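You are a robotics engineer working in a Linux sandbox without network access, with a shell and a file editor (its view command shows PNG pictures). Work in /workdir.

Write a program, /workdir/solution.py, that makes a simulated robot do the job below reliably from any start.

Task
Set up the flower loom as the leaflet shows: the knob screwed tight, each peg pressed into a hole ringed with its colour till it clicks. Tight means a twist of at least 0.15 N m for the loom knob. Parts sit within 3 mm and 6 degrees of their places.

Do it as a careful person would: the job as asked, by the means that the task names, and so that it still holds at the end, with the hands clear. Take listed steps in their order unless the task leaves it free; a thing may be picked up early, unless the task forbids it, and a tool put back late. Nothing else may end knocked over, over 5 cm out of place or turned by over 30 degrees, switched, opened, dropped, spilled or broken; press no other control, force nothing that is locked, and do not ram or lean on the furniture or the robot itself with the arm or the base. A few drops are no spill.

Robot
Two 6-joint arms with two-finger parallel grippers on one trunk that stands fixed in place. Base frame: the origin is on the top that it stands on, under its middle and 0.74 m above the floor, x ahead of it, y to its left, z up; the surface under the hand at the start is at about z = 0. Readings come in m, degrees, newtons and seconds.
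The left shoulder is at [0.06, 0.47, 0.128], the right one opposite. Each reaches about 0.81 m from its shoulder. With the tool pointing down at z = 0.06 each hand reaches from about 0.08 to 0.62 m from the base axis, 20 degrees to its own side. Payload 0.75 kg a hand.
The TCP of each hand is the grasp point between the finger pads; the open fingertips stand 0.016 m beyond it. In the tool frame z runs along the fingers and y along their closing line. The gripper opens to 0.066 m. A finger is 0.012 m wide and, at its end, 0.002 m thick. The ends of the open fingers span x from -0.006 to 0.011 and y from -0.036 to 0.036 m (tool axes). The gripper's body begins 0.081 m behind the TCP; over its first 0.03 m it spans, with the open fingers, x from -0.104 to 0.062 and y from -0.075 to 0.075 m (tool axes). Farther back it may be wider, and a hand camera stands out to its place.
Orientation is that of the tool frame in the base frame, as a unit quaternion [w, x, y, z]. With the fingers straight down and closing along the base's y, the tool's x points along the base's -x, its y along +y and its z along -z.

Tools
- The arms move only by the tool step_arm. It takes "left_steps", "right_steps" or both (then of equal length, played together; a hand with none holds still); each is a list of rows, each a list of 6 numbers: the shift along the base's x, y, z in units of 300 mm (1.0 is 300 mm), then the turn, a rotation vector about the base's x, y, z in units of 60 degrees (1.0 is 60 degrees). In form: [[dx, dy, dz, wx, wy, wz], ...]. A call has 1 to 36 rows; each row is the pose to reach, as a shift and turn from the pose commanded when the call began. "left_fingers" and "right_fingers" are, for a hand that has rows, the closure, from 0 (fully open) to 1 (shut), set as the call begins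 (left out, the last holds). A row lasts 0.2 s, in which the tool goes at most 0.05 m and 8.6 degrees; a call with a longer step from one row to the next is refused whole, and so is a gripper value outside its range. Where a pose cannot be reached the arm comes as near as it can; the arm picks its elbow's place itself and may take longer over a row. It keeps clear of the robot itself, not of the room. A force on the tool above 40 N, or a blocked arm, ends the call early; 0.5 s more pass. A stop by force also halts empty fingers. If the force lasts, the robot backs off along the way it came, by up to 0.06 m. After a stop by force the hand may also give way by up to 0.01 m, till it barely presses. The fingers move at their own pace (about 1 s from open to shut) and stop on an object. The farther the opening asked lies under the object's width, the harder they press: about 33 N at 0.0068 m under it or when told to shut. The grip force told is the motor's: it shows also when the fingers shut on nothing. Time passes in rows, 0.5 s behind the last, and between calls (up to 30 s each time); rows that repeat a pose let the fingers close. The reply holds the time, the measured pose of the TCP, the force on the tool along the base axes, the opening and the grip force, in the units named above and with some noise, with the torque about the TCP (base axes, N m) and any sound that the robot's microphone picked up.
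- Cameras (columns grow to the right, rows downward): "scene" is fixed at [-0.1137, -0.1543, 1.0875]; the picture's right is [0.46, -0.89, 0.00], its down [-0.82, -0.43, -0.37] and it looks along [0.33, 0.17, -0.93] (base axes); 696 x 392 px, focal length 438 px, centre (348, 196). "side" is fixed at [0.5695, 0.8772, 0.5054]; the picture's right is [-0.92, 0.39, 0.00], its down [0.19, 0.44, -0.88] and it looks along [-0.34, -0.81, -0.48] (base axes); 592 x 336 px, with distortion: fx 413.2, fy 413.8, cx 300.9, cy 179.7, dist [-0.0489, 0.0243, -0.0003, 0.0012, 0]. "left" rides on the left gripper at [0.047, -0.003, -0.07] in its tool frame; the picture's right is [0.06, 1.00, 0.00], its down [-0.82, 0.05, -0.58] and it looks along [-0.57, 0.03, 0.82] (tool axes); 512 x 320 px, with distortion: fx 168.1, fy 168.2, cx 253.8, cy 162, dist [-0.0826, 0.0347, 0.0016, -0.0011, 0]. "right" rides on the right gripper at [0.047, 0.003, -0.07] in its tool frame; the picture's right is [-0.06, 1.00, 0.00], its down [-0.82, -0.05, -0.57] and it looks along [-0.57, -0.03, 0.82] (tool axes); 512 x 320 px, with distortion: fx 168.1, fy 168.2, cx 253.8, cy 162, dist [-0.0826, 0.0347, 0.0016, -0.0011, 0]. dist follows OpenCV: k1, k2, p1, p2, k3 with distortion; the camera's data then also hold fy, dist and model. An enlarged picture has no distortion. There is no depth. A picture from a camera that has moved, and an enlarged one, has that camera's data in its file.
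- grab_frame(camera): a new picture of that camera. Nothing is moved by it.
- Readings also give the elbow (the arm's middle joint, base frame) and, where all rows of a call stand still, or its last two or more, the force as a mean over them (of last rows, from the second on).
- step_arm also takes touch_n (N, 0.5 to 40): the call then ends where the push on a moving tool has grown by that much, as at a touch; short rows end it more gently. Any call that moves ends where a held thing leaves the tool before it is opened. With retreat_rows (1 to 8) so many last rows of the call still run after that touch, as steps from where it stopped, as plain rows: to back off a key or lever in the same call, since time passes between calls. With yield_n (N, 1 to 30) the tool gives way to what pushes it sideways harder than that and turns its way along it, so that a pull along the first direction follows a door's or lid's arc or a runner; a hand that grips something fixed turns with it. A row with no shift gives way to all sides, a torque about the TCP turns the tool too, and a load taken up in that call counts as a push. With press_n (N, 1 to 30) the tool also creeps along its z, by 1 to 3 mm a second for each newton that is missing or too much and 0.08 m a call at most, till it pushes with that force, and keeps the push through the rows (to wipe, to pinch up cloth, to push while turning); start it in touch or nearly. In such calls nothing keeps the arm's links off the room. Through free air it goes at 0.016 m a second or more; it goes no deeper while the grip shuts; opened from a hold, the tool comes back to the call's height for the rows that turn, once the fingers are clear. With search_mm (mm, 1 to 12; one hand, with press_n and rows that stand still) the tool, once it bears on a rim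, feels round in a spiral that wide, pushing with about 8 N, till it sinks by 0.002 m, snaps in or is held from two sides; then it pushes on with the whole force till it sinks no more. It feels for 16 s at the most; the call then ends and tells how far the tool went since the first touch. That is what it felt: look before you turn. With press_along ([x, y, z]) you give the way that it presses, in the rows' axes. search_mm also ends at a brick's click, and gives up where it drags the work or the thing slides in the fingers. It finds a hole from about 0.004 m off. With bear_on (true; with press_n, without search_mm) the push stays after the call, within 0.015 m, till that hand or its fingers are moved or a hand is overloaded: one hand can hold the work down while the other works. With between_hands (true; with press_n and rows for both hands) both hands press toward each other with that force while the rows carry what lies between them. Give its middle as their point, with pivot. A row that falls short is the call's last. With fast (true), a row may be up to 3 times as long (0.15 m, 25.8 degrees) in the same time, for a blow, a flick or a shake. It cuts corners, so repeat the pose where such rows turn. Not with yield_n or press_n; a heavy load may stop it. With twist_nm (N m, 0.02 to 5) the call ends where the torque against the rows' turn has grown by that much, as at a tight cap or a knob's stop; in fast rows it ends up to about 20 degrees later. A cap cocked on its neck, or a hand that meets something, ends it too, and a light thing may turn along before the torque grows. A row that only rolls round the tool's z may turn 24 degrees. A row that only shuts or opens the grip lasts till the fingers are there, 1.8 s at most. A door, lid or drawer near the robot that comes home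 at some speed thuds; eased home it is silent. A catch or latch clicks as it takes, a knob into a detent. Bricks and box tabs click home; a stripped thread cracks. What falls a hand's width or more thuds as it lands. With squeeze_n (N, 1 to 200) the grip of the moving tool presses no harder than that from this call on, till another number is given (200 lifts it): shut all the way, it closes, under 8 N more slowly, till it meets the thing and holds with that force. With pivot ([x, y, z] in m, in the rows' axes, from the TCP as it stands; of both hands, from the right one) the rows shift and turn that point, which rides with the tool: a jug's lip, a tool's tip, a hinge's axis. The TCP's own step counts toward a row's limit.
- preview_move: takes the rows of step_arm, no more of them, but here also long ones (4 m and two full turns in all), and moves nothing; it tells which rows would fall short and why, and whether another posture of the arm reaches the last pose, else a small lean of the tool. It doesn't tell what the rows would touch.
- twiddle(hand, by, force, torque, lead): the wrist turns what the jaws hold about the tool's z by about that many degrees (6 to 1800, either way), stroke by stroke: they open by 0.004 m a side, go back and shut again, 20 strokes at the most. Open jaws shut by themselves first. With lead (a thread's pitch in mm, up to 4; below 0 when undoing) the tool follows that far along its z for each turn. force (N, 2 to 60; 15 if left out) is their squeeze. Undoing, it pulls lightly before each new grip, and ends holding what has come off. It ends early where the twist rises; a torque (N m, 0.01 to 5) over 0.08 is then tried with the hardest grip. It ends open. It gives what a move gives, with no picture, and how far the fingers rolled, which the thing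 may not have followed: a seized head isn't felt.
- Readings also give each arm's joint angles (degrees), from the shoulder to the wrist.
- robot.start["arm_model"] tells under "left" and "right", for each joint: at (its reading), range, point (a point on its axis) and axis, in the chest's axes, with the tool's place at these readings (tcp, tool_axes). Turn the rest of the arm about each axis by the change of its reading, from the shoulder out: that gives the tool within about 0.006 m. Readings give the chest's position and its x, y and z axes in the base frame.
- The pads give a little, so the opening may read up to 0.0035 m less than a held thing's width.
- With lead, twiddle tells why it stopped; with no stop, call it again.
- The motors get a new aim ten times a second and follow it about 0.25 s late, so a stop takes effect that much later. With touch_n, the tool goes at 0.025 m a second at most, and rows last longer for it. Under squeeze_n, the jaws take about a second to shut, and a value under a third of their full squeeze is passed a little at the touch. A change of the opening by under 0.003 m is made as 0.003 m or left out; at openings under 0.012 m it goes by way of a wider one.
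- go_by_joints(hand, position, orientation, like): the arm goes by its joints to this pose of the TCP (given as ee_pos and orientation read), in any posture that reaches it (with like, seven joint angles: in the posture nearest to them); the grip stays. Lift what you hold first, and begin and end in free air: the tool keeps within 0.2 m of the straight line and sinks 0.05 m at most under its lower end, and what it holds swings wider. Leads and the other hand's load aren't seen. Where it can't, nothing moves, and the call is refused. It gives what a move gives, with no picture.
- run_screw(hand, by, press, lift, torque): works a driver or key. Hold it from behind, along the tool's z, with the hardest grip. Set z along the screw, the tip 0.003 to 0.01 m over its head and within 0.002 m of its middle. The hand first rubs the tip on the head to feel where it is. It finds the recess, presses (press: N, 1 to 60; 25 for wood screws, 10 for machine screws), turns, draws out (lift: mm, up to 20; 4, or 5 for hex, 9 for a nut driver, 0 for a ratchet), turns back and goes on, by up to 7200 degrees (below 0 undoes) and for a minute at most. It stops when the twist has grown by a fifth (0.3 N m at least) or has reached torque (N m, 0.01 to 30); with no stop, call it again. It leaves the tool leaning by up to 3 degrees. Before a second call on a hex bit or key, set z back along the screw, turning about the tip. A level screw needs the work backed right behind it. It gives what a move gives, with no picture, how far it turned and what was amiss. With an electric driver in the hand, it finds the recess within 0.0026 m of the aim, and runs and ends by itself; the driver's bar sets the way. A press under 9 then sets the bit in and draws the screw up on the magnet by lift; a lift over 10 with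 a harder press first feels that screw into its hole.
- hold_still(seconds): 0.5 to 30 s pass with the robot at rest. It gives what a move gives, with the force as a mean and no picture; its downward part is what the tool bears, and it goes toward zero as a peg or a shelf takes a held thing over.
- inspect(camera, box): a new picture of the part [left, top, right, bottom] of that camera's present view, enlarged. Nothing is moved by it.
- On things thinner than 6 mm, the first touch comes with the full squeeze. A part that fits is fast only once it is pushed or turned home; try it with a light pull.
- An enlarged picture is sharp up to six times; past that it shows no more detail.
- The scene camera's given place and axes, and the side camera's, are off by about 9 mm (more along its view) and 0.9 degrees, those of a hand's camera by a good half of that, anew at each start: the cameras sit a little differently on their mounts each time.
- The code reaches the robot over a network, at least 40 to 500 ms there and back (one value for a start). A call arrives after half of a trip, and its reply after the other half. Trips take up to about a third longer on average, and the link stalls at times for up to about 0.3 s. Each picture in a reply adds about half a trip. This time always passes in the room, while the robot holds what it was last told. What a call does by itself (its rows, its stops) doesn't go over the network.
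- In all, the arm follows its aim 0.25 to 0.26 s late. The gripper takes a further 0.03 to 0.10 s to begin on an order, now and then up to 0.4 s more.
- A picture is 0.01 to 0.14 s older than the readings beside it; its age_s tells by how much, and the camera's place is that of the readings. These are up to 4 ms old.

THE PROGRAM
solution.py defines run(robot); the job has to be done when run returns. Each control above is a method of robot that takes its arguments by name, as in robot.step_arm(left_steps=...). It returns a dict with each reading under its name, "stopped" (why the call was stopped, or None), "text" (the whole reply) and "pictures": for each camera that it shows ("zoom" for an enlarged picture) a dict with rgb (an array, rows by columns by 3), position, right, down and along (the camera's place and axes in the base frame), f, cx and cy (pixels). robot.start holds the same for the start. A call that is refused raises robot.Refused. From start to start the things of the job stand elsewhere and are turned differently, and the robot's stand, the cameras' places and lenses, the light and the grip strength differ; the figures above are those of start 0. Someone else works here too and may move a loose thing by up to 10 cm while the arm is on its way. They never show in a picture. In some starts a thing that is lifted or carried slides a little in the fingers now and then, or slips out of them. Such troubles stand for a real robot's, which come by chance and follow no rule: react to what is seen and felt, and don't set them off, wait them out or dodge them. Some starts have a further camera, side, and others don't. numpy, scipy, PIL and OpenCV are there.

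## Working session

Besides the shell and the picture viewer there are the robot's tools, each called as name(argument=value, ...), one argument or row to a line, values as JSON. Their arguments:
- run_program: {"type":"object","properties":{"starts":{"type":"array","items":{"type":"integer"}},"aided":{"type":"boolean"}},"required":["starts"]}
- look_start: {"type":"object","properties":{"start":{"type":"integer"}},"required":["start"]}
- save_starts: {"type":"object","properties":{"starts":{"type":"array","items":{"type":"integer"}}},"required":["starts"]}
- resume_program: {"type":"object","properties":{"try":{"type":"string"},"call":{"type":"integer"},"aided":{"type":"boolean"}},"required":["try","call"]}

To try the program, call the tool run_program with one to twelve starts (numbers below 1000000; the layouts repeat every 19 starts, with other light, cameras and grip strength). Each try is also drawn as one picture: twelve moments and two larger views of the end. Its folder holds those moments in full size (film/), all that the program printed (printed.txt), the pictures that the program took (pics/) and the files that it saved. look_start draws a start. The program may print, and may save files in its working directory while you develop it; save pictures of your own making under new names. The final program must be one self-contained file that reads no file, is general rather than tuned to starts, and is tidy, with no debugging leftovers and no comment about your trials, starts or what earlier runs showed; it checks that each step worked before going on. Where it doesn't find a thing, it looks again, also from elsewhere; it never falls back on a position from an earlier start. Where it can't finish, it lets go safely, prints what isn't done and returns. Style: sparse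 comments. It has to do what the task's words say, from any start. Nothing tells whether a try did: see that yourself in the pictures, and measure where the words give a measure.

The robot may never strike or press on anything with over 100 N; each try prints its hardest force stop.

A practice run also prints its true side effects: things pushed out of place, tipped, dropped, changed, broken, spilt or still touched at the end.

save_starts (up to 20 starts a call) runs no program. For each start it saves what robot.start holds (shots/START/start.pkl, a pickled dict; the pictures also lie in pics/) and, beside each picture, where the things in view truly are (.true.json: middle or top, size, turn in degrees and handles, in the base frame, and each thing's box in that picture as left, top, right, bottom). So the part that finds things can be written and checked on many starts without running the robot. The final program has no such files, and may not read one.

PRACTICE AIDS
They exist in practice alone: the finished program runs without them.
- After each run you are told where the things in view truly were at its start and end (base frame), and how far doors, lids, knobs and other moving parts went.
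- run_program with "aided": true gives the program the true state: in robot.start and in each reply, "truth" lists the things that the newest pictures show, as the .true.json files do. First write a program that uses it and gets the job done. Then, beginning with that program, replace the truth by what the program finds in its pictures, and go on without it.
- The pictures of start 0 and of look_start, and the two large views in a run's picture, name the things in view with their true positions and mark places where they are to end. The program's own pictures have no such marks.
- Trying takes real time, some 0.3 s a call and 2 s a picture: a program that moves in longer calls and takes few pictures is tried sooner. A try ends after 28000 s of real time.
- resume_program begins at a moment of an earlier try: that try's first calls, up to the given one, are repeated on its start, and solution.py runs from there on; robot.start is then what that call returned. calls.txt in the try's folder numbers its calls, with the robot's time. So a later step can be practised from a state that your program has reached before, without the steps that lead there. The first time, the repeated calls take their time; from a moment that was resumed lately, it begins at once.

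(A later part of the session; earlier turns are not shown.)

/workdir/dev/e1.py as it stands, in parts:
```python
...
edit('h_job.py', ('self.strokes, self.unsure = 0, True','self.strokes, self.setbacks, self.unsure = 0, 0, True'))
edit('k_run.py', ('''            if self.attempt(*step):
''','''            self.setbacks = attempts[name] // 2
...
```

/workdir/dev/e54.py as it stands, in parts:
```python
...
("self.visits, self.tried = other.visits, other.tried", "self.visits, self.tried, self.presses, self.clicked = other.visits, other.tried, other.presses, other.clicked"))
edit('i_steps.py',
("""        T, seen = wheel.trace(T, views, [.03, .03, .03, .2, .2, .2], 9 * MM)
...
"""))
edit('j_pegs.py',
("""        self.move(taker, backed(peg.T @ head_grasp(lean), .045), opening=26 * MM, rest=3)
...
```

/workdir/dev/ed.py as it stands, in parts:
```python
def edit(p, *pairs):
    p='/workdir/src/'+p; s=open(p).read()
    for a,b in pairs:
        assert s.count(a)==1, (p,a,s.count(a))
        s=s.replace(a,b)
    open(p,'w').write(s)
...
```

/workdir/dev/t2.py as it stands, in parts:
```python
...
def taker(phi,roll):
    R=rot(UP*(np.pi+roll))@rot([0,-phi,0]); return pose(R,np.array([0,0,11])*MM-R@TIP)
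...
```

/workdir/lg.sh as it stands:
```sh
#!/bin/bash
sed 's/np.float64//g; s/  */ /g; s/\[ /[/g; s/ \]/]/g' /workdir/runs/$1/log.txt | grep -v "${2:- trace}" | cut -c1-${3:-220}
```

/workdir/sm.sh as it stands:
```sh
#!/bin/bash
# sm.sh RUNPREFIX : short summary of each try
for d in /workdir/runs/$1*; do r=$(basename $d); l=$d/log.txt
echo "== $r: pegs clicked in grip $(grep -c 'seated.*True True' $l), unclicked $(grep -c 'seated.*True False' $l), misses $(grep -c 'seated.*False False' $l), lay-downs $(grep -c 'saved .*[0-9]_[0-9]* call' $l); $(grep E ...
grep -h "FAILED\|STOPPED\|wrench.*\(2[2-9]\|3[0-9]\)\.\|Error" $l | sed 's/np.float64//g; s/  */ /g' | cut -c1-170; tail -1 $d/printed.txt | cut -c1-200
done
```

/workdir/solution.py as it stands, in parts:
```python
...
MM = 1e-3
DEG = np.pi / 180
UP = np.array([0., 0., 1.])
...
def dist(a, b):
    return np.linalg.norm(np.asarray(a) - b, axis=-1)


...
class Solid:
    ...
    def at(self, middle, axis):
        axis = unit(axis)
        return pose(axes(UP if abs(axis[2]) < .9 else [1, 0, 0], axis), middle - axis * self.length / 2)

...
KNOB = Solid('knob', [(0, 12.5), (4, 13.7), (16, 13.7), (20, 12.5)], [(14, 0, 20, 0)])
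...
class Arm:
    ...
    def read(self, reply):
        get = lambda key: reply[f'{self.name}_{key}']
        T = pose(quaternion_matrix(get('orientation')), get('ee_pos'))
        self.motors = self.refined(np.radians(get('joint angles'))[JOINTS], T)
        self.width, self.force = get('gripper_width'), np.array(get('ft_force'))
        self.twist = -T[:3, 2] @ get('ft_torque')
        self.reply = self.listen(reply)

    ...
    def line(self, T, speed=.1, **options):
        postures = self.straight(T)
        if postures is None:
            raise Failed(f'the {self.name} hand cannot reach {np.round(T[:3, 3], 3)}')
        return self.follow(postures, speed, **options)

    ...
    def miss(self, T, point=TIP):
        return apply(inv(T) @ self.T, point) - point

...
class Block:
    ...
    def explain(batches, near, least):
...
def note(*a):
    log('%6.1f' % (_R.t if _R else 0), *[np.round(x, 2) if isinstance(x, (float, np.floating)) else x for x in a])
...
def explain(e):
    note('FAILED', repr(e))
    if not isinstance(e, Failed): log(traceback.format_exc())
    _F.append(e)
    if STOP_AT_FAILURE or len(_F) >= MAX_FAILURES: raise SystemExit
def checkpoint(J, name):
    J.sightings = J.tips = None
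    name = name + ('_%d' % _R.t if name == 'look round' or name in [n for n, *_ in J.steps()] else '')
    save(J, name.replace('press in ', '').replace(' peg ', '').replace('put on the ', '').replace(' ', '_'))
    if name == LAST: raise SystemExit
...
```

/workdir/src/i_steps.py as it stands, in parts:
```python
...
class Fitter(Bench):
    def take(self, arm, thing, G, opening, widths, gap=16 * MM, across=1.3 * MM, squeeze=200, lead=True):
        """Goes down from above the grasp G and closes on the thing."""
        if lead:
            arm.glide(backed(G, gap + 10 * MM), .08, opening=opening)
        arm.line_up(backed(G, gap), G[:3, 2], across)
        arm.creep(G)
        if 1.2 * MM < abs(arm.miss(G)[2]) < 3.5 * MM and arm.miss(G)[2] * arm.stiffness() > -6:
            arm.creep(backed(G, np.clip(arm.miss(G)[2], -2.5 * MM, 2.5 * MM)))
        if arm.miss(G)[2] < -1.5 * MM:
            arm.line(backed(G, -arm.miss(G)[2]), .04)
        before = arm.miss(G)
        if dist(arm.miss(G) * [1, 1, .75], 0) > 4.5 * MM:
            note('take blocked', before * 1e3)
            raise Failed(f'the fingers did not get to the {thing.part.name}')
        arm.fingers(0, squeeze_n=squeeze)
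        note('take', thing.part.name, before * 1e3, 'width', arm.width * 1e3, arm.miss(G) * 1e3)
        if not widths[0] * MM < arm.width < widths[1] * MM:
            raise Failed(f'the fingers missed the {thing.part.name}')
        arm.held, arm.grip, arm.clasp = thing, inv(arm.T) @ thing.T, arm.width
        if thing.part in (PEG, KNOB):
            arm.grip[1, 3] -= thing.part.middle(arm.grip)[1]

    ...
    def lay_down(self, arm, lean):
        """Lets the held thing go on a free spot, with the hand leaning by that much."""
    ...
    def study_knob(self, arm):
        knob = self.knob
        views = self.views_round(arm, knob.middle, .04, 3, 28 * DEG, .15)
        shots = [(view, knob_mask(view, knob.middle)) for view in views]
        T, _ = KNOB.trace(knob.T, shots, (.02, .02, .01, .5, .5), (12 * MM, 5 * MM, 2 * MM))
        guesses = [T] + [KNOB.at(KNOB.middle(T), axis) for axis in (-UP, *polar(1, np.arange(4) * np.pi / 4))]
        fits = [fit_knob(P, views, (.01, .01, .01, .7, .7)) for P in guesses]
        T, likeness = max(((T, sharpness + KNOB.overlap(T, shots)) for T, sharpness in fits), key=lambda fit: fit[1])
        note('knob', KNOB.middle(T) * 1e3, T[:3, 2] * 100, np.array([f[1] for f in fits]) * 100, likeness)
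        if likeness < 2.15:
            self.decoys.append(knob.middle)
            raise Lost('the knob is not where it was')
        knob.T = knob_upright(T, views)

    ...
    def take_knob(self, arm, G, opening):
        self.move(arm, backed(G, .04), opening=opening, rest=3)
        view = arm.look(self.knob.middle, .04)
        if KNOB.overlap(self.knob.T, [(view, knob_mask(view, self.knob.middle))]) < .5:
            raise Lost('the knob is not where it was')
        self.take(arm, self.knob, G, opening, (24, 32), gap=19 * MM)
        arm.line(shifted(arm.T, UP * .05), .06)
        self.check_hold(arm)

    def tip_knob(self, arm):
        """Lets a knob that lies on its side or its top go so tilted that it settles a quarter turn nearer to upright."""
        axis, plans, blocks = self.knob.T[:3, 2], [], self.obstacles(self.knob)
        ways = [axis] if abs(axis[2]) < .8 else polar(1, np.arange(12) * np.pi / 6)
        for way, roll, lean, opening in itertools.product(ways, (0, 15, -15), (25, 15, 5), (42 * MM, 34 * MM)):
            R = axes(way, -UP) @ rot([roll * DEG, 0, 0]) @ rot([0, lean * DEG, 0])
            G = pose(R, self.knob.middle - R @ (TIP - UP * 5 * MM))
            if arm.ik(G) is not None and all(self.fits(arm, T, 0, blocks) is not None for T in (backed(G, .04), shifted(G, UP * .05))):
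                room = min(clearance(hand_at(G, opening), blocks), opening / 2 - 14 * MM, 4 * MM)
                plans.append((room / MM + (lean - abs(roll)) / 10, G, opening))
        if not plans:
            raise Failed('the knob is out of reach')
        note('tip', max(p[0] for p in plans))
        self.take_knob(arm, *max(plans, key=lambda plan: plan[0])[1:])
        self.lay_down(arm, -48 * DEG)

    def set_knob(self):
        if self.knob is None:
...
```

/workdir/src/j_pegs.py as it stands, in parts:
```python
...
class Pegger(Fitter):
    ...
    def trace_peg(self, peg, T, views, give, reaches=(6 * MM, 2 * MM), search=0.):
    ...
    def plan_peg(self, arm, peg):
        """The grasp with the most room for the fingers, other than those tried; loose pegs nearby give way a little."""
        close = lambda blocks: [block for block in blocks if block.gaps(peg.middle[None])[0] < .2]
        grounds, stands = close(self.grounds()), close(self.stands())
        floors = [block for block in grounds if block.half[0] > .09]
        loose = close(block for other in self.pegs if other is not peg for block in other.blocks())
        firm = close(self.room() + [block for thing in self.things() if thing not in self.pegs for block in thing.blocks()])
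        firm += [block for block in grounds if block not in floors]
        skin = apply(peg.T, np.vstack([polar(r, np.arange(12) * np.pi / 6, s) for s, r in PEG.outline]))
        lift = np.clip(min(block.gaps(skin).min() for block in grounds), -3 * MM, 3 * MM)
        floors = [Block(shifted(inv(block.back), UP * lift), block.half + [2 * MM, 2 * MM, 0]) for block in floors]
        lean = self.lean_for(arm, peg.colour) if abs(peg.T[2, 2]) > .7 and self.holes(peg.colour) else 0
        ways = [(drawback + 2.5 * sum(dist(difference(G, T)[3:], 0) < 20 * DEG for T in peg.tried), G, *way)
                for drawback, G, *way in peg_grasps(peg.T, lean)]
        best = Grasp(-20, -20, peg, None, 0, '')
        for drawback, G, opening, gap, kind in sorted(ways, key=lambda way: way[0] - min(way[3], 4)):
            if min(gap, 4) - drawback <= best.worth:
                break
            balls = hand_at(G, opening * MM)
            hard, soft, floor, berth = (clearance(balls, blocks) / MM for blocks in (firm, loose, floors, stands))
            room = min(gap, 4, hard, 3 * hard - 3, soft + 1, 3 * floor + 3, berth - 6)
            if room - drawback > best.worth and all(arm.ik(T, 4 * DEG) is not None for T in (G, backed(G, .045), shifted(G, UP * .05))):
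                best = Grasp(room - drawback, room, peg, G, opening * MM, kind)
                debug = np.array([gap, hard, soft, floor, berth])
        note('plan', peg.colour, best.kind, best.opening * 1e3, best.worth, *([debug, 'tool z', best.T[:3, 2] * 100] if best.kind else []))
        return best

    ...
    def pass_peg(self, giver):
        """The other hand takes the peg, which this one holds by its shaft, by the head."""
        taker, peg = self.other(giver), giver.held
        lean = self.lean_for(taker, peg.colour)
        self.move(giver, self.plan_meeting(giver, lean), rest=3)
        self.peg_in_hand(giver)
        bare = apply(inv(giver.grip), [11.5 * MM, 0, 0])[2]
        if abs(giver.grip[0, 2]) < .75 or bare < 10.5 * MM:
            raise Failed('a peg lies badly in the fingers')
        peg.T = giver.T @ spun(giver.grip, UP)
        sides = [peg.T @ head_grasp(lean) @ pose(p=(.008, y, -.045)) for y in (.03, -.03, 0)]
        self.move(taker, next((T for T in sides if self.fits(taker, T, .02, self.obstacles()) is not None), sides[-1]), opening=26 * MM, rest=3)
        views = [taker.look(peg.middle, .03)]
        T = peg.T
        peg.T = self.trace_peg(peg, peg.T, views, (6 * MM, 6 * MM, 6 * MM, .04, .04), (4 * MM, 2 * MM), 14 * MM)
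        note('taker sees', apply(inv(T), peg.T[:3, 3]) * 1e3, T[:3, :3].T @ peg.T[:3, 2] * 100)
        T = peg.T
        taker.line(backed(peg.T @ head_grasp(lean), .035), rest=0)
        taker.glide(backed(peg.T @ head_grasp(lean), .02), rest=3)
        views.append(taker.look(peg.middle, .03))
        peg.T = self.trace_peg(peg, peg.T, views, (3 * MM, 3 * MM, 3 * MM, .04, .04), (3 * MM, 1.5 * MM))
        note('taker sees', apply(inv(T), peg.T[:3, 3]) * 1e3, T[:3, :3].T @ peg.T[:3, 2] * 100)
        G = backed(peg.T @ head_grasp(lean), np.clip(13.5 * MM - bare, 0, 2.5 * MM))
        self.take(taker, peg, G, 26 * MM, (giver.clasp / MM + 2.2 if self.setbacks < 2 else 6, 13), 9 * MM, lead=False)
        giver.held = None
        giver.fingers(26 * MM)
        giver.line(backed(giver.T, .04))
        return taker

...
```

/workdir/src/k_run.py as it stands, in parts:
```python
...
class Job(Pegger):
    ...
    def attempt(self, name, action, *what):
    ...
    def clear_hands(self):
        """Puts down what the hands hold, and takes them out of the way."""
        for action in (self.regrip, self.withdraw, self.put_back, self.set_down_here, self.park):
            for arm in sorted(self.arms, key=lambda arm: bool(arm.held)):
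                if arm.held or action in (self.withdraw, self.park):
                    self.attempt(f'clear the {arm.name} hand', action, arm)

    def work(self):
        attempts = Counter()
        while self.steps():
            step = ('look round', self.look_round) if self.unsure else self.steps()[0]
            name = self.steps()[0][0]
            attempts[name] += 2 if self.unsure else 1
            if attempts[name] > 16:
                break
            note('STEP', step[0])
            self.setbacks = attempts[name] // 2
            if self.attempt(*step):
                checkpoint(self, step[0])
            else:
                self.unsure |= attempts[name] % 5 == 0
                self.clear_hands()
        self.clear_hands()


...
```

```bash
cd /workdir/dev && cat > e60.py <<'EOF'
from ed import *
edit('i_steps.py',
("""        before = arm.miss(G)
        if dist(arm.miss(G) * [1, 1, .75], 0) > 4.5 * MM:
            note('take blocked', before * 1e3)
""", """        before = arm.miss(G)  #dev
        if dist(arm.miss(G) * [1, 1, .75], 0) > 4.5 * MM:
            note('take blocked', before * 1e3)
"""),
("if likeness < 2.15:", "if likeness < 2.3 - .05 * min(self.setbacks, 3):"),
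("""        self.take(arm, self.knob, G, opening, (24, 32), gap=19 * MM)
""", """        self.decoys.append(self.knob.middle)
        self.take(arm, self.knob, G, opening, (24, 32), gap=19 * MM)
        self.decoys.pop()
"""),
("""        self.lay_down(arm, -48 * DEG)
""", """        self.lay_down(arm, -48 * DEG)
        self.knob.T = KNOB.at(self.knob.middle - UP * 5 * MM, -UP)
"""))
edit('j_pegs.py',
("""        T = peg.T
        peg.T = self.trace_peg(peg, peg.T, views, (6""", """        T = peg.T  #dev
        peg.T = self.trace_peg(peg, peg.T, views, (6"""),
("""        T = peg.T
        taker.line(backed""", """        T = peg.T  #dev
        taker.line(backed"""),
("debug = np.array([gap, hard, soft, floor, berth])", "debug = np.array([gap, hard, soft, floor, berth])  #dev"))
edit('k_run.py',
("""            if self.attempt(*step):
                checkpoint(self, step[0])
            else:
                self.unsure |= attempts[name] % 5 == 0
                self.clear_hands()
""", """            if not self.attempt(*step):
                self.unsure |= attempts[name] % 5 == 0
                self.clear_hands()
            else: checkpoint(self, step[0])  #dev
"""))
EOF
python3 e60.py; cd ..; cat > final.sh <<'EOF'
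#!/bin/bash
# final.sh : build solution.py without the development lines
cd /workdir; cat src/*.py | grep -v '^ *\(note\|explain\)(' | grep -v '#dev$' > solution.py
python3 -c "import ast;ast.parse(open('solution.py').read())"; python3 -m pyflakes solution.py 2>/dev/null; wc -l solution.py; grep -n 'note(\|checkpoint\|explain(\|debug' solution.py; md5sum solution.py
EOF
chmod +x final.sh; ./final.sh; python3 - <<'EOF'
import ast,re
s=open('/workdir/solution.py').read(); t=ast.parse(s)
names=set()
for n in ast.walk(t):
    if isinstance(n,(ast.FunctionDef,ast.ClassDef)): names.add(n.name)
    if isinstance(n,ast.Attribute) and isinstance(n.ctx,ast.Store): names.add(n.attr)
    if isinstance(n,ast.Name) and isinstance(n.ctx,ast.Store): names.add(n.id)
    if isinstance(n,ast.alias): names.add(n.asname or n.name)
loads={n.id for n in ast.walk(t) if isinstance(n,ast.Name) and isinstance(n.ctx,ast.Load)}|{n.attr for n in ast.walk(t) if isinstance(n,ast.Attribute) and isinstance(n.ctx,ast.Load)}
print('never loaded:',sorted(names-loads))
for f in ast.walk(t):
    if isinstance(f,ast.FunctionDef):
        st={n.id for n in ast.walk(f) if isinstance(n,ast.Name) and isinstance(n.ctx,ast.Store)}|{a.arg for a in f.args.args}
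        ld={n.id for n in ast.walk(f) if isinstance(n,ast.Name) and isinstance(n.ctx,ast.Load)}
        u=st-ld-{'_','self'}
        if u: print(f.name,u)
print(sorted([len(l) for l in s.splitlines()])[-15:])
EOF
./build.sh dbg
```

```text
2283 solution.py
1112:    def explain(batches, near, least):
1126:    doubted = [T for T in known if not explain([[T, PEG.at(PEG.middle(T), -T[:3, 2])]], left, .8)]
1145:        if not explain(batches + [peg_guesses(view, px, z) for z in levels[1:]], near, .4):
5d13a1c4ec2db2cc185cb0ac5b85901c  solution.py
never loaded: ['_', 'run']
explain {'mask'}
[138, 139, 139, 139, 141, 142, 143, 144, 144, 145, 146, 147, 155, 157, 170]
2402 solution.py
```

run_program(
  starts=[38,43,47,29,32,36],
)

```text
start 38: the program ran to its end; ended at 2937 s after 1519 calls; force stops 0; side effects: none; picture: runs/048_start38/film.png
truly, at the start (base frame, m): loom base middle [0.306, 0.009, 0.035], turned -107.0 degrees; loom ring middle [0.418, 0.292, 0.013], turned 171.0 degrees; loom disc middle [0.4, -0.213, 0.021], turned -15.0 degrees; loom knob middle [0.462, -0.316, 0.016], turned 44.0 degrees; loom peg middle [0.174, -0.169, 0.006], turned 8.0 degrees; loom peg middle [0.428, 0.431, 0.01], turned -55.0 degrees; loom peg middle [0.13, 0.282, 0.006], turned -138.0 degrees; loom peg middle [0.377, -0.304, 0.012], turned -106.0 degrees; loom peg middle [0.375, 0.434, 0.009], turned 58.0 degrees; loom peg middle [0.261, -0.24, 0.012], turned -6.0 degrees; loom peg middle [0.347, -0.419, 0.006], turned 78.0 degrees; loom peg middle [0.242, 0.208, 0.006], turned -2.0 degrees; loom peg middle [0.139, 0.202, 0.006], turned 10.0 degrees; loom peg middle [0.31, -0.303, 0.012], turned -13.0 degrees; loom peg middle [0.305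, 0.246, 0.012], turned -180.0 degrees; loom peg middle [0.091, -0.226, 0.006], turned 129.0 degrees
truly, at the end (base frame, m): loom base middle [0.308, 0.008, 0.035], turned -108.0 degrees; loom ring middle [0.308, 0.008, 0.035], turned 162.0 degrees; loom disc middle [0.308, 0.008, 0.043], turned -18.0 degrees; loom knob middle [0.308, 0.008, 0.068], turned 107.0 degrees; loom peg middle [0.237, 0.031, 0.055], turned -56.0 degrees; loom peg middle [0.342, -0.059, 0.055], turned -155.0 degrees; loom peg middle [0.379, -0.016, 0.055], turned 54.0 degrees; loom peg middle [0.274, 0.075, 0.055], turned -74.0 degrees; loom peg middle [0.285, -0.063, 0.055], turned 43.0 degrees; loom peg middle [0.241, -0.026, 0.055], turned -124.0 degrees; loom peg middle [0.332, 0.079, 0.055], turned 155.0 degrees; loom peg middle [0.405, -0.079, 0.006], turned 163.0 degrees; loom peg middle [0.351, 0.011, 0.055], turned 57.0 degrees; loom peg middle [0.336, 0.041, 0.055], turned -2.0 degrees; loom peg middle [0.312, -0.035, 0.055], turned 57.0 degrees; loom peg middle [0.275, 0.036, 0.055], turned -63.0 degrees
Could not press in yellow peg 4 this time: the loom is not where it was.
Could not look round this time: the ring is not where it was.
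Could not look round this time: the ring is not where it was.
Could not look round this time: the ring is not where it was.
Could not look round this time: the right hand has no room to look at [ 2.1e+09 -2.7e+08  3.0e-02].
Could not look round this time: the right hand has no room to look at [ 2.1e+09 -2.7e+08  3.0e-02].
Could not look round this time: the right hand has no room to look at [ 2.1e+09 -2.7e+08  3.0e-02].
Could not look round this time: the right hand has no room to look at [ 2.1e+09 -2.7e+08  3.0e-02].

start 43: the program ran to its end; ended at 3195 s after 1439 calls; force stops 0; side effects: none; picture: runs/048_start43/film.png
truly, at the start (base frame, m): loom base middle [0.341, -0.007, 0.035], turned 62.0 degrees; loom ring middle [0.41, 0.351, 0.013], turned -2.0 degrees; loom disc middle [0.375, -0.25, 0.021], turned 97.0 degrees; loom knob middle [0.416, -0.401, 0.014], turned -75.0 degrees; loom peg middle [0.155, -0.195, 0.006], turned 119.0 degrees; loom peg middle [0.249, 0.279, 0.024], turned -88.0 degrees; loom peg middle [0.115, 0.351, 0.006], turned 8.0 degrees; loom peg middle [0.479, -0.262, 0.012], turned -111.0 degrees; loom peg middle [0.27, 0.207, 0.006], turned 172.0 degrees; loom peg middle [0.303, -0.348, 0.012], turned 179.0 degrees; loom peg middle [0.267, -0.217, 0.012], turned -10.0 degrees; loom peg middle [0.267, 0.396, 0.012], turned -9.0 degrees; loom peg middle [0.159, 0.239, 0.006], turned -24.0 degrees; loom peg middle [0.242, -0.183, 0.01], turned -165.0 degrees; loom peg middle [0.291, 0.415, 0.012], turned -125.0 degrees; loom peg middle [0.092, -0.283, 0.006], turned -77.0 degrees
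truly, at the end (base frame, m): loom base middle [0.341, 0.003, 0.035], turned 61.0 degrees; loom ring middle [0.342, 0.003, 0.035], turned -29.0 degrees; loom disc middle [0.341, 0.004, 0.043], turned 151.0 degrees; loom knob middle [0.341, 0.003, 0.068], turned -33.0 degrees; loom peg middle [0.378, 0.069, 0.055], turned -47.0 degrees; loom peg middle [0.269, -0.017, 0.055], turned -15.0 degrees; loom peg middle [0.407, -0.033, 0.055], turned 137.0 degrees; loom peg middle [0.321, 0.076, 0.055], turned 31.0 degrees; loom peg middle [0.305, -0.062, 0.055], turned 47.0 degrees; loom peg middle [0.308, -0.348, 0.012], turned 0.0 degrees; loom peg middle [0.276, 0.04, 0.055], turned -5.0 degrees; loom peg middle [0.363, -0.092, 0.052], turned 86.0 degrees; loom peg middle [0.384, -0.001, 0.055], turned 64.0 degrees; loom peg middle [0.315, 0.037, 0.055], turned -94.0 degrees; loom peg middle [0.337, -0.039, 0.055], turned 67.0 degrees; loom peg middle [0.375, 0.03, 0.055], turned -50.0 degrees
Could not put on the knob this time: the knob is not where it was.
Could not make yellow peg 3 click this time: the loom is not where it was.
Could not look round this time: the ring is not where it was.
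Could not look round this time: the ring is not where it was.
Could not look round this time: the ring is not where it was.
Could not look round this time: the right hand has no room to look at [ -7340032. -16777216.         0.].
Could not look round this time: the right hand has no room to look at [ -7340032. -16777216.         0.].
Could not look round this time: the right hand has no room to look at [ -7340032. -16777216.         0.].

start 47: the program ran to its end; ended at 2275 s after 1077 calls; force stops 0; side effects: none; picture: runs/048_start47/film.png
truly, at the start (base frame, m): loom base middle [0.327, 0.021, 0.035], turned -128.0 degrees; loom ring middle [0.504, 0.338, 0.013], turned 172.0 degrees; loom disc middle [0.509, -0.27, 0.021], turned 96.0 degrees; loom knob middle [0.312, -0.386, 0.016], turned 150.0 degrees; loom peg middle [0.088, -0.229, 0.006], turned -147.0 degrees; loom peg middle [0.265, 0.373, 0.012], turned -9.0 degrees; loom peg middle [0.152, 0.277, 0.006], turned -122.0 degrees; loom peg middle [0.209, -0.374, 0.008], turned -176.0 degrees; loom peg middle [0.246, 0.222, 0.012], turned 95.0 degrees; loom peg middle [0.504, -0.394, 0.011], turned -46.0 degrees; loom peg middle [0.416, -0.249, 0.012], turned -100.0 degrees; loom peg middle [0.312, 0.386, 0.012], turned 10.0 degrees; loom peg middle [0.147, 0.365, 0.006], turned 121.0 degrees; loom peg middle [0.335, -0.23, 0.012], turned -41.0 degrees; loom peg middle [0.349, 0.241, 0.012], turned 118.0 degrees; loom peg middle [0.124, -0.321, 0.006], turned -7.0 degrees
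truly, at the end (base frame, m): loom base middle [0.326, 0.025, 0.035], turned -128.0 degrees; loom ring middle [0.326, 0.025, 0.035], turned 142.0 degrees; loom disc middle [0.326, 0.025, 0.043], turned 142.0 degrees; loom knob middle [0.326, 0.025, 0.068], turned 119.0 degrees; loom peg middle [0.372, 0.084, 0.055], turned -63.0 degrees; loom peg middle [0.268, 0.367, 0.012], turned -8.0 degrees; loom peg middle [0.367, -0.017, 0.055], turned -28.0 degrees; loom peg middle [0.209, -0.374, 0.008], turned -174.0 degrees; loom peg middle [0.279, -0.034, 0.055], turned 12.0 degrees; loom peg middle [0.504, -0.395, 0.011], turned -44.0 degrees; loom peg middle [0.267, 0.072, 0.055], turned -52.0 degrees; loom peg middle [0.314, 0.38, 0.012], turned 10.0 degrees; loom peg middle [0.367, 0.014, 0.055], turned 73.0 degrees; loom peg middle [0.305, 0.063, 0.055], turned -67.0 degrees; loom peg middle [0.314, -0.016, 0.055], turned 113.0 degrees; loom peg middle [0.363, 0.046, 0.055], turned -70.0 degrees
Could not put on the ring this time: the ring does not go into its place.
Could not make teal peg 4 click this time: a teal peg does not seem to be in its hole.
Could not make teal peg 4 click this time: a teal peg does not seem to be in its hole.
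Could not press in teal peg 4 this time: the left hand cannot reach the hole.
Could not press in teal peg 4 this time: the left hand cannot reach the hole.
Could not press in teal peg 4 this time: the right hand cannot reach the hole.
Could not look round this time: the left hand has no room to look at [0.3 0.  0. ].
Could not look round this time: the left hand has no room to look at [0.3 0.  0. ].

start 29: the program ran to its end; ended at 2138 s after 1060 calls; force stops 0; side effects: none; picture: runs/048_start29/film.png
truly, at the start (base frame, m): loom base middle [0.351, -0.011, 0.035], turned -28.0 degrees; loom ring middle [0.498, 0.354, 0.013], turned -147.0 degrees; loom disc middle [0.403, -0.249, 0.021], turned 97.0 degrees; loom knob middle [0.455, -0.387, 0.016], turned 9.0 degrees; loom peg middle [0.184, -0.254, 0.006], turned 124.0 degrees; loom peg middle [0.316, 0.216, 0.012], turned -68.0 degrees; loom peg middle [0.096, 0.219, 0.006], turned 35.0 degrees; loom peg middle [0.229, -0.462, 0.006], turned -75.0 degrees; loom peg middle [0.341, 0.361, 0.012], turned -37.0 degrees; loom peg middle [0.346, -0.373, 0.012], turned -75.0 degrees; loom peg middle [0.49, -0.342, 0.012], turned 167.0 degrees; loom peg middle [0.357, 0.326, 0.012], turned -9.0 degrees; loom peg middle [0.144, 0.23, 0.006], turned 93.0 degrees; loom peg middle [0.308, -0.31, 0.012], turned 156.0 degrees; loom peg middle [0.215, 0.38, 0.006], turned -108.0 degrees; loom peg middle [0.308, -0.236, 0.011], turned 47.0 degrees
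truly, at the end (base frame, m): loom base middle [0.35, -0.012, 0.035], turned -29.0 degrees; loom ring middle [0.35, -0.012, 0.035], turned 151.0 degrees; loom disc middle [0.35, -0.012, 0.043], turned 151.0 degrees; loom knob middle [0.35, -0.012, 0.068], turned -45.0 degrees; loom peg middle [0.184, -0.254, 0.006], turned 124.0 degrees; loom peg middle [0.322, 0.204, 0.012], turned -49.0 degrees; loom peg middle [0.096, 0.219, 0.006], turned 35.0 degrees; loom peg middle [0.229, -0.462, 0.006], turned -75.0 degrees; loom peg middle [0.341, 0.353, 0.012], turned 145.0 degrees; loom peg middle [0.347, -0.373, 0.012], turned -75.0 degrees; loom peg middle [0.283, 0.112, 0.006], turned 150.0 degrees; loom peg middle [0.359, 0.316, 0.012], turned 173.0 degrees; loom peg middle [0.345, -0.055, 0.055], turned 61.0 degrees; loom peg middle [0.323, 0.022, 0.055], turned -85.0 degrees; loom peg middle [0.307, -0.007, 0.055], turned 26.0 degrees; loom peg middle [0.383, 0.015, 0.055], turned -60.0 degrees
Could not put on the ring this time: the left arm was stopped: stopped in row 8 (left hand): the held thing left the tool; the commanded pose is now the measured one.
Could not clear the left hand this time: the ring slipped out of the left hand.
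Could not screw the knob tight this time: the knob is not on the stud.
Could not put on the knob this time: the knob is not where it was.
Could not press in teal peg 1 this time: the loom is not where it was.
Could not look round this time: the ring is not where it was.
Could not look round this time: no way for the left hand to [0.  0.2 0.2].
Could not look round this time: no way for the left hand to [0.1 0.2 0.2].

start 32: the program ran to its end; ended at 2005 s after 1060 calls; force stops 0; side effects: none; picture: runs/048_start32/film.png
truly, at the start (base frame, m): loom base middle [0.337, 0.032, 0.035], turned -73.0 degrees; loom ring middle [0.418, 0.324, 0.013], turned -90.0 degrees; loom disc middle [0.404, -0.179, 0.021], turned 108.0 degrees; loom knob middle [0.437, -0.294, 0.016], turned -18.0 degrees; loom peg middle [0.06, -0.185, 0.006], turned 37.0 degrees; loom peg middle [0.429, 0.44, 0.008], turned 23.0 degrees; loom peg middle [0.185, 0.308, 0.006], turned 24.0 degrees; loom peg middle [0.321, -0.382, 0.011], turned -136.0 degrees; loom peg middle [0.299, 0.206, 0.008], turned -138.0 degrees; loom peg middle [0.33, -0.34, 0.012], turned -72.0 degrees; loom peg middle [0.352, -0.387, 0.01], turned -13.0 degrees; loom peg middle [0.311, 0.373, 0.012], turned -7.0 degrees; loom peg middle [0.117, 0.24, 0.006], turned 174.0 degrees; loom peg middle [0.323, -0.288, 0.012], turned 145.0 degrees; loom peg middle [0.202, 0.365, 0.006], turned 99.0 degrees; loom peg middle [0.123, -0.181, 0.006], turned 49.0 degrees
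truly, at the end (base frame, m): loom base middle [0.332, 0.039, 0.035], turned -74.0 degrees; loom ring middle [0.332, 0.039, 0.035], turned -164.0 degrees; loom disc middle [0.332, 0.039, 0.043], turned 106.0 degrees; loom knob middle [0.332, 0.039, 0.068], turned 154.0 degrees; loom peg middle [0.26, 0.018, 0.055], turned -69.0 degrees; loom peg middle [0.429, 0.44, 0.008], turned 22.0 degrees; loom peg middle [0.404, 0.06, 0.055], turned 77.0 degrees; loom peg middle [0.349, 0.094, 0.055], turned 168.0 degrees; loom peg middle [0.352, -0.033, 0.055], turned 56.0 degrees; loom peg middle [0.266, 0.075, 0.055], turned -71.0 degrees; loom peg middle [0.311, 0.111, 0.055], turned -47.0 degrees; loom peg middle [0.311, 0.373, 0.012], turned -7.0 degrees; loom peg middle [0.359, 0.005, 0.055], turned 59.0 degrees; loom peg middle [0.337, 0.081, 0.055], turned -51.0 degrees; loom peg middle [0.298, 0.012, 0.055], turned -135.0 degrees; loom peg middle [0.375, 0.034, 0.055], turned -57.0 degrees
Could not press in red peg 1 this time: the fingers missed the peg.
Could not make yellow peg 2 click this time: a yellow peg does not seem to be in its hole.
Could not make yellow peg 2 click this time: the left hand cannot reach the hole.
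Could not make yellow peg 2 click this time: the left hand cannot reach the hole.
Could not make yellow peg 2 click this time: the left hand cannot reach the hole.
Could not make yellow peg 2 click this time: the left hand cannot reach the hole.
Could not look round this time: the left hand has no room to look at [0.3 0.  0. ].
Could not look round this time: the left hand has no room to look at [0.3 0.  0. ].

start 36: the program ran to its end; ended at 2711 s after 1361 calls; force stops 0; side effects: none; picture: runs/048_start36/film.png
truly, at the start (base frame, m): loom base middle [0.269, 0.017, 0.035], turned 54.0 degrees; loom ring middle [0.43, 0.318, 0.013], turned -92.0 degrees; loom disc middle [0.438, -0.226, 0.021], turned -179.0 degrees; loom knob middle [0.31, -0.258, 0.016], turned 86.0 degrees; loom peg middle [0.204, -0.25, 0.006], turned -1.0 degrees; loom peg middle [0.282, 0.212, 0.01], turned -62.0 degrees; loom peg middle [0.204, 0.344, 0.006], turned -179.0 degrees; loom peg middle [0.371, -0.335, 0.012], turned 67.0 degrees; loom peg middle [0.218, 0.432, 0.006], turned 119.0 degrees; loom peg middle [0.311, -0.388, 0.012], turned 83.0 degrees; loom peg middle [0.341, -0.199, 0.012], turned 111.0 degrees; loom peg middle [0.266, 0.278, 0.012], turned 2.0 degrees; loom peg middle [0.209, 0.238, 0.006], turned 164.0 degrees; loom peg middle [0.203, -0.347, 0.006], turned -164.0 degrees; loom peg middle [0.25, 0.425, 0.012], turned 77.0 degrees; loom peg middle [0.175, -0.191, 0.006], turned -168.0 degrees
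truly, at the end (base frame, m): loom base middle [0.265, 0.022, 0.035], turned 53.0 degrees; loom ring middle [0.514, 0.315, 0.013], turned 16.0 degrees; loom disc middle [0.265, 0.022, 0.043], turned -126.0 degrees; loom knob middle [0.265, 0.022, 0.068], turned -39.0 degrees; loom peg middle [0.442, 0.294, 0.033], turned -105.0 degrees; loom peg middle [0.285, 0.209, 0.01], turned -64.0 degrees; loom peg middle [0.586, 0.337, 0.033], turned -43.0 degrees; loom peg middle [0.112, 0.097, 0.006], turned -51.0 degrees; loom peg middle [0.492, 0.387, 0.033], turned -3.0 degrees; loom peg middle [0.477, 0.25, 0.033], turned 24.0 degrees; loom peg middle [0.535, 0.244, 0.033], turned 59.0 degrees; loom peg middle [0.27, 0.275, 0.012], turned 2.0 degrees; loom peg middle [0.307, 0.012, 0.055], turned 94.0 degrees; loom peg middle [0.302, 0.044, 0.055], turned -91.0 degrees; loom peg middle [0.255, -0.02, 0.055], turned 25.0 degrees; loom peg middle [0.243, 0.058, 0.055], turned -70.0 degrees
Could not press in yellow peg 2 this time: the loom is not where it was.
Could not press in yellow peg 2 this time: the loom is not where it was.
Could not look round this time: the ring is not where it was.
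Could not look round this time: the ring is not where it was.
Could not look round this time: the left hand has no room to look at [16384. 32768.     0.].
Could not look round this time: the left hand has no room to look at [16384. 32768.     0.].
Could not look round this time: the left hand has no room to look at [16384. 32768.     0.].
Could not look round this time: the left hand has no room to look at [16384. 32768.     0.].
```

```bash
cd /workdir && ./sm.sh 048 | cut -c1-200; ./lg.sh 048_start36 | head -90
```

```text
== 048_start29: pegs clicked in grip 8, unclicked 0, misses 5, lay-downs 1; 2137.5 END cpu 271.48 MB 525
 200.4 STOPPED step_arm stopped in row 8 (left hand): the held thing left the tool; the commanded pose is now the measured one
 200.4 FAILED Stopped('the left arm was stopped: stopped in row 8 (left hand): the held thing left the tool; the commanded pose is now the measured one')
 201.5 FAILED Lost('the ring slipped out of the left hand')
 528.1 FAILED Lost('the knob is not on the stud')
 627.2 FAILED Lost('the knob is not where it was')
1087.5 wrench [29.1 28. 26.8 29.7 17.7 24.3 32.4] 
1879.5 FAILED Lost('the loom is not where it was')
2129.2 FAILED Lost('the ring is not where it was')
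2137.5 FAILED Failed('no way for the left hand to [0. 0.2 0.2]')
2137.5 FAILED Failed('no way for the left hand to [0.1 0.2 0.2]')
Could not look round this time: no way for the left hand to [0.1 0.2 0.2].
== 048_start32: pegs clicked in grip 11, unclicked 4, misses 3, lay-downs 0; 2004.5 END cpu 210.11 MB 532
 540.4 wrench [ 9.1 18.3 31.5 40.7] 
 874.4 FAILED Failed('the fingers missed the peg')
1707.9 FAILED Failed('a yellow peg does not seem to be in its hole')
1797.5 FAILED Failed('the left hand cannot reach the hole')
1803.0 FAILED Failed('the left hand cannot reach the hole')
1803.0 FAILED Failed('the left hand cannot reach the hole')
1803.0 FAILED Failed('the left hand cannot reach the hole')
1956.4 FAILED Failed('the left hand has no room to look at [0.3 0. 0. ]')
2004.5 FAILED Failed('the left hand has no room to look at [0.3 0. 0. ]')
Could not look round this time: the left hand has no room to look at [0.3 0.  0. ].
== 048_start36: pegs clicked in grip 13, unclicked 0, misses 6, lay-downs 1; 2710.5 END cpu 530.71 MB 1003
 618.1 wrench [30. 32.1 32. ] 
1714.0 FAILED Lost('the loom is not where it was')
1877.3 FAILED Lost('the loom is not where it was')
2097.0 FAILED Lost('the ring is not where it was')
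2299.6 FAILED Lost('the ring is not where it was')
2469.1 FAILED Failed('the left hand has no room to look at [16384. 32768. 0.]')
2549.0 FAILED Failed('the left hand has no room to look at [16384. 32768. 0.]')
2630.1 FAILED Failed('the left hand has no room to look at [16384. 32768. 0.]')
2710.5 FAILED Failed('the left hand has no room to look at [16384. 32768. 0.]')
Could not look round this time: the left hand has no room to look at [16384. 32768.     0.].
== 048_start38: pegs clicked in grip 15, unclicked 0, misses 2, lay-downs 3; 2937.4 END cpu 848.14 MB 1189
 564.9 STOPPED step_arm stopped in row 32 (left hand): the held thing left the tool; the commanded pose is now the measured one
 593.4 wrench [28.6 32.2 36.7] 
1891.1 FAILED Lost('the loom is not where it was')
2122.0 FAILED Lost('the ring is not where it was')
2328.7 FAILED Lost('the ring is not where it was')
2538.0 FAILED Lost('the ring is not where it was')
2708.2 FAILED Failed('the right hand has no room to look at [ 2.1e+09 -2.7e+08 3.0e-02]')
2784.7 FAILED Failed('the right hand has no room to look at [ 2.1e+09 -2.7e+08 3.0e-02]')
2861.5 FAILED Failed('the right hand has no room to look at [ 2.1e+09 -2.7e+08 3.0e-02]')
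2937.4 FAILED Failed('the right hand has no room to look at [ 2.1e+09 -2.7e+08 3.0e-02]')
Could not look round this time: the right hand has no room to look at [ 2.1e+09 -2.7e+08  3.0e-02].
== 048_start43: pegs clicked in grip 14, unclicked 1, misses 1, lay-downs 5; 3194.7 END cpu 681.72 MB 1108
 339.4 FAILED Lost('the knob is not where it was')
 712.2 STOPPED step_arm stopped in row 31 (right hand): the held thing left the tool; the commanded pose is now the measured one
 751.3 wrench [28.9 17.4 21.7 22.4 25.2 23.1 19.5] 
2134.2 FAILED Lost('the loom is not where it was')
2368.2 FAILED Lost('the ring is not where it was')
2605.2 FAILED Lost('the ring is not where it was')
2832.6 FAILED Lost('the ring is not where it was')
3022.3 FAILED Failed('the right hand has no room to look at [ -7340032. -16777216. 0.]')
3108.4 FAILED Failed('the right hand has no room to look at [ -7340032. -16777216. 0.]')
3194.7 FAILED Failed('the right hand has no room to look at [ -7340032. -16777216. 0.]')
Could not look round this time: the right hand has no room to look at [ -7340032. -16777216.         0.].
== 048_start47: pegs clicked in grip 10, unclicked 3, misses 6, lay-downs 0; 2275.2 END cpu 250.31 MB 531
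 276.8 FAILED Failed('the ring does not go into its place')
 743.4 wrench [24.1 27.1 23.5 34.2 32.5] 
1808.6 FAILED Failed('a teal peg does not seem to be in its hole')
1914.1 FAILED Failed('a teal peg does not seem to be in its hole')
1950.6 FAILED Failed('the left hand cannot reach the hole')
1977.2 FAILED Failed('the left hand cannot reach the hole')
2003.4 FAILED Failed('the right hand cannot reach the hole')
2193.2 FAILED Failed('the left hand has no room to look at [0.3 0. 0. ]')
2275.2 FAILED Failed('the left hand has no room to look at [0.3 0. 0. ]')
Could not look round this time: the left hand has no room to look at [0.3 0.  0. ].
 0.0 STEP look round
 143.4 join [-9.5 3.1 0.4 0. 0. 2.2] [-0.1 1.1] [-0. -0.9 2.]
 143.4 stock [4, 4, 4, 4] [313.7 -259.2 14.3]
 143.4 saved look_round_143 call 92
 143.4 STEP put on the ring
 177.1 base left 2 [273.3 18. -0.8] -35.3 0.95
 184.3 studied ring [432.5 320.5 19.7] 0.28 -1.6
 199.6 take ring [-0.3 -1. -0.5] width 25.8 [-0.2 -0.8 -0.1]
 202.1 in hand [-2.5 1.4 0.4 0.2 -0.1 1.3]
 207.7 in hand [0. 0.1 0.2 0.1 -0.1 0.1]
 210.3 in hand [-0. -0. 0.2 -0. -0.2 -0.]
 213.9 set_on 7.0 [1.2 0.6 14.3] [-1.8 5.8 13.9] 
 221.8 set_on 7.0 [0.8 0.1 14.6] [1.3 -0.5 16.5] 
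 229.6 set_on 7.0 [0.6 1.3 7.1] [0.9 0.2 2.] 
 231.2 set_on -4.0 [0.8 0.9 1.7] [0.1 -2.6 13.9] 
 241.9 studied ring [273.4 18.1 42.2] 0.33 -35.23
 241.9 seat [0.1 0. 1.1 -0.2 0.3 0.1]
 241.9 saved ring call 134
 241.9 STEP put on the disc
 253.6 studied ring [273.1 15.7 41.9] 0.21 -36.26
 259.5 studied disc [441.8 -227.8 19.9] 0.35 22.85
 271.4 take disc [-0.4 0.4 -0.5] width 28.9 [0. 0.8 0.5]
 273.9 in hand [-0.8 0.7 0. 0. -0.1 -0.1]
 279.3 in hand [-0. 0. -0. -0.1 0. -0.]
 281.5 in hand [0. -0. 0. 0. 0. -0.]
 281.5 follow [0.3 0. -0. -0. -0.2 -0.]
 285.2 set_on 23.0 [-0.8 -0.8 20.2] [0.6 3. 2.3] 
 286.9 set_on 16.0 [-0.8 -0.5 15.8] [-0.9 0.3 3.2] 
 288.6 set_on 9.0 [-0.3 -0.5 8.] [-0.3 0.7 3.1] 
 290.3 set_on 2.0 [-0.4 -0.5 1.9] [0.6 0. 3.8] 
 291.9 set_on -4.0 [-0.2 -0.5 -0.1] [1.7 4.8 11.4] 
 302.8 studied disc [273.1 15.6 42.3] 0.41 76.57
 302.8 seat [-0.3 -0.1 0.5 -0.1 0.4 0.3]
 302.8 saved disc call 168
 302.8 STEP put on the knob
 308.8 studied ring [273.2 15.7 41.7] 0.23 -36.29
 308.8 studied disc [273.3 15.6 41.8] 0.32 76.55
 319.8 knob [313.7 -259.3 15.4] [-0.4 0.3 -100.] [229.1 229.2 146.5 145. 151.1 144.5] 3.06
 319.8 holes [1.6 1.4 1.8] []
 332.5 take knob [-0.1 0.5 0.2] width 26.6 [0.2 0.8 0.3]
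 341.2 follow [0.2 -0. 0.2 -0. -0.1 0.]
 347.4 press 2 [-0.5 -0.5 -0.2] [5.4 10.4 10.1] 26.6 
 347.4 knob at [-0.5 -0.5 -0.2]
 351.9 saved knob call 194
 351.9 STEP screw the knob tight
 359.9 follow [-0.7 2.4 0.8 -0.1 -0.1 1.1]
 365.4 follow [0.3 0. -0.1 -0. 0. -0.]
 376.2 stroke 1 27.6 [-1. 0.3 -1.4] 0.05
 384.6 follow [0.1 -0.1 -0.1 0. 0. -0.]
 395.3 stroke 2 27.4 [-0.2 0.9 -1.6] 0.02
 403.9 follow [-0.5 0.6 0.2 -0. -0. -0.]
 416.3 stroke 3 27.6 [-2. 0.8 -0.8] 0.11
 425.5 follow [-0.4 0.5 0.1 -0. 0. -0.2]
 436.5 stroke 4 27.6 [-0.5 0.4 -1.3] 0.06
 445.5 follow [0.1 0.1 -0.1 0. -0. 0.]
 457.7 stroke 5 27.6 [-1.7 1. -1.2] 0.08
 467.1 follow [-0.6 0.7 0.1 -0. 0. -0.]
 478.9 stroke 6 27.7 [-0.1 0.8 0.4] 0.07
 488.1 follow [-0.3 0.3 -0.1 0. 0. -0.]
 500.2 stroke 7 27.7 [-2. 1.2 -2.7] 0.07
 508.8 follow [-0.4 0.7 0. -0. -0. -0.1]
 521.0 stroke 8 27.7 [-0.6 0.3 0.1] 0.03
 529.3 follow [-0.2 0. 0.1 0. 0. -0.1]
 541.3 stroke 9 27.6 [-2.2 0.7 -0.9] 0.11
 550.7 follow [-0. 0.1 -0. -0. -0. -0.1]
 562.7 stroke 10 27.6 [-0.1 1.4 -0.6] 0.05
 572.1 follow [-0.6 1.1 -0.1 0. 0. -0.1]
 582.8 wrench [5.8 9.8 9.9] 
 586.6 follow [-0.1 -0.3 0.1 -0. -0. 0.]
 599.1 stroke 12 27.7 [-4.2 0.9 -1.6] 0.13
 607.4 follow [0.2 0.4 -0.2 0. -0. -0.5]
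 618.1 wrench [30. 32.1 32.] 
 628.2 studied ring [269.9 22.2 42.8] 0.1 -36.23
 628.2 studied disc [269.9 22.1 43.] 0.26 76.55
 628.2 saved screw_the_knob_tight call 300
 628.2 STEP press in purple peg 1
 634.1 pegs purple [329.1 -316.1 12.5] [94. 34.1 -0.6] yellow [374.6 -336.5 12.2] [-91.4 40.4 1.8] before 2
 634.1 plan purple shaft 24.0 4.0 [7.6 16.5 7.1 1.5 40.] tool z [-0.6 -0.2 -100.]
 637.5 hover [0. -0.2 -0.] [93.8 34.4 -3.5]
 644.6 take peg [-0.2 -0.5 -0.7] width 7.4 [-0. -0.3 -0.5]
 653.1 peg in hand right [23.5 -0.1 11.] [-100. 0.3 0.3] -> [23.8 0.4 11.1] [-100. -0.5 0.3] across 0.47
 656.4 taker sees [2.2 1.8 -1.9] [-4.7 0.1 99.9]
 659.9 taker sees [-0.8 -0.3 1.3] [0.8 0.1 100.]
 665.2 take peg [1.5 0.3 -0.3] width 10.4 [0.4 -0.4 -0.]
 668.6 peg in hand left [2.6 -0.1 7.5] [25.8 0.3 96.6] -> [3.8 -0.1 6.8] [25. 0.2 96.8] across 0.73
 672.2 follow [0.1 -0.1 -0.2 -0. 0.1 0.]
 674.6 follow [0.3 0.1 0.1 0. 0. 0.]
 674.6 peg in hand left [3.5 -0.1 7.6] [25. 0.2 96.8] -> [2.9 -0.1 8.2] [26.4 0.1 96.4] across 0.26
 678.5 feel [0.6 0.4 7.6] [0.4 -0.9 5.2] 
 681.0 press 2 [-0.3 1.3 -0.9] [0. 1.9 3.4] 10.4 
```

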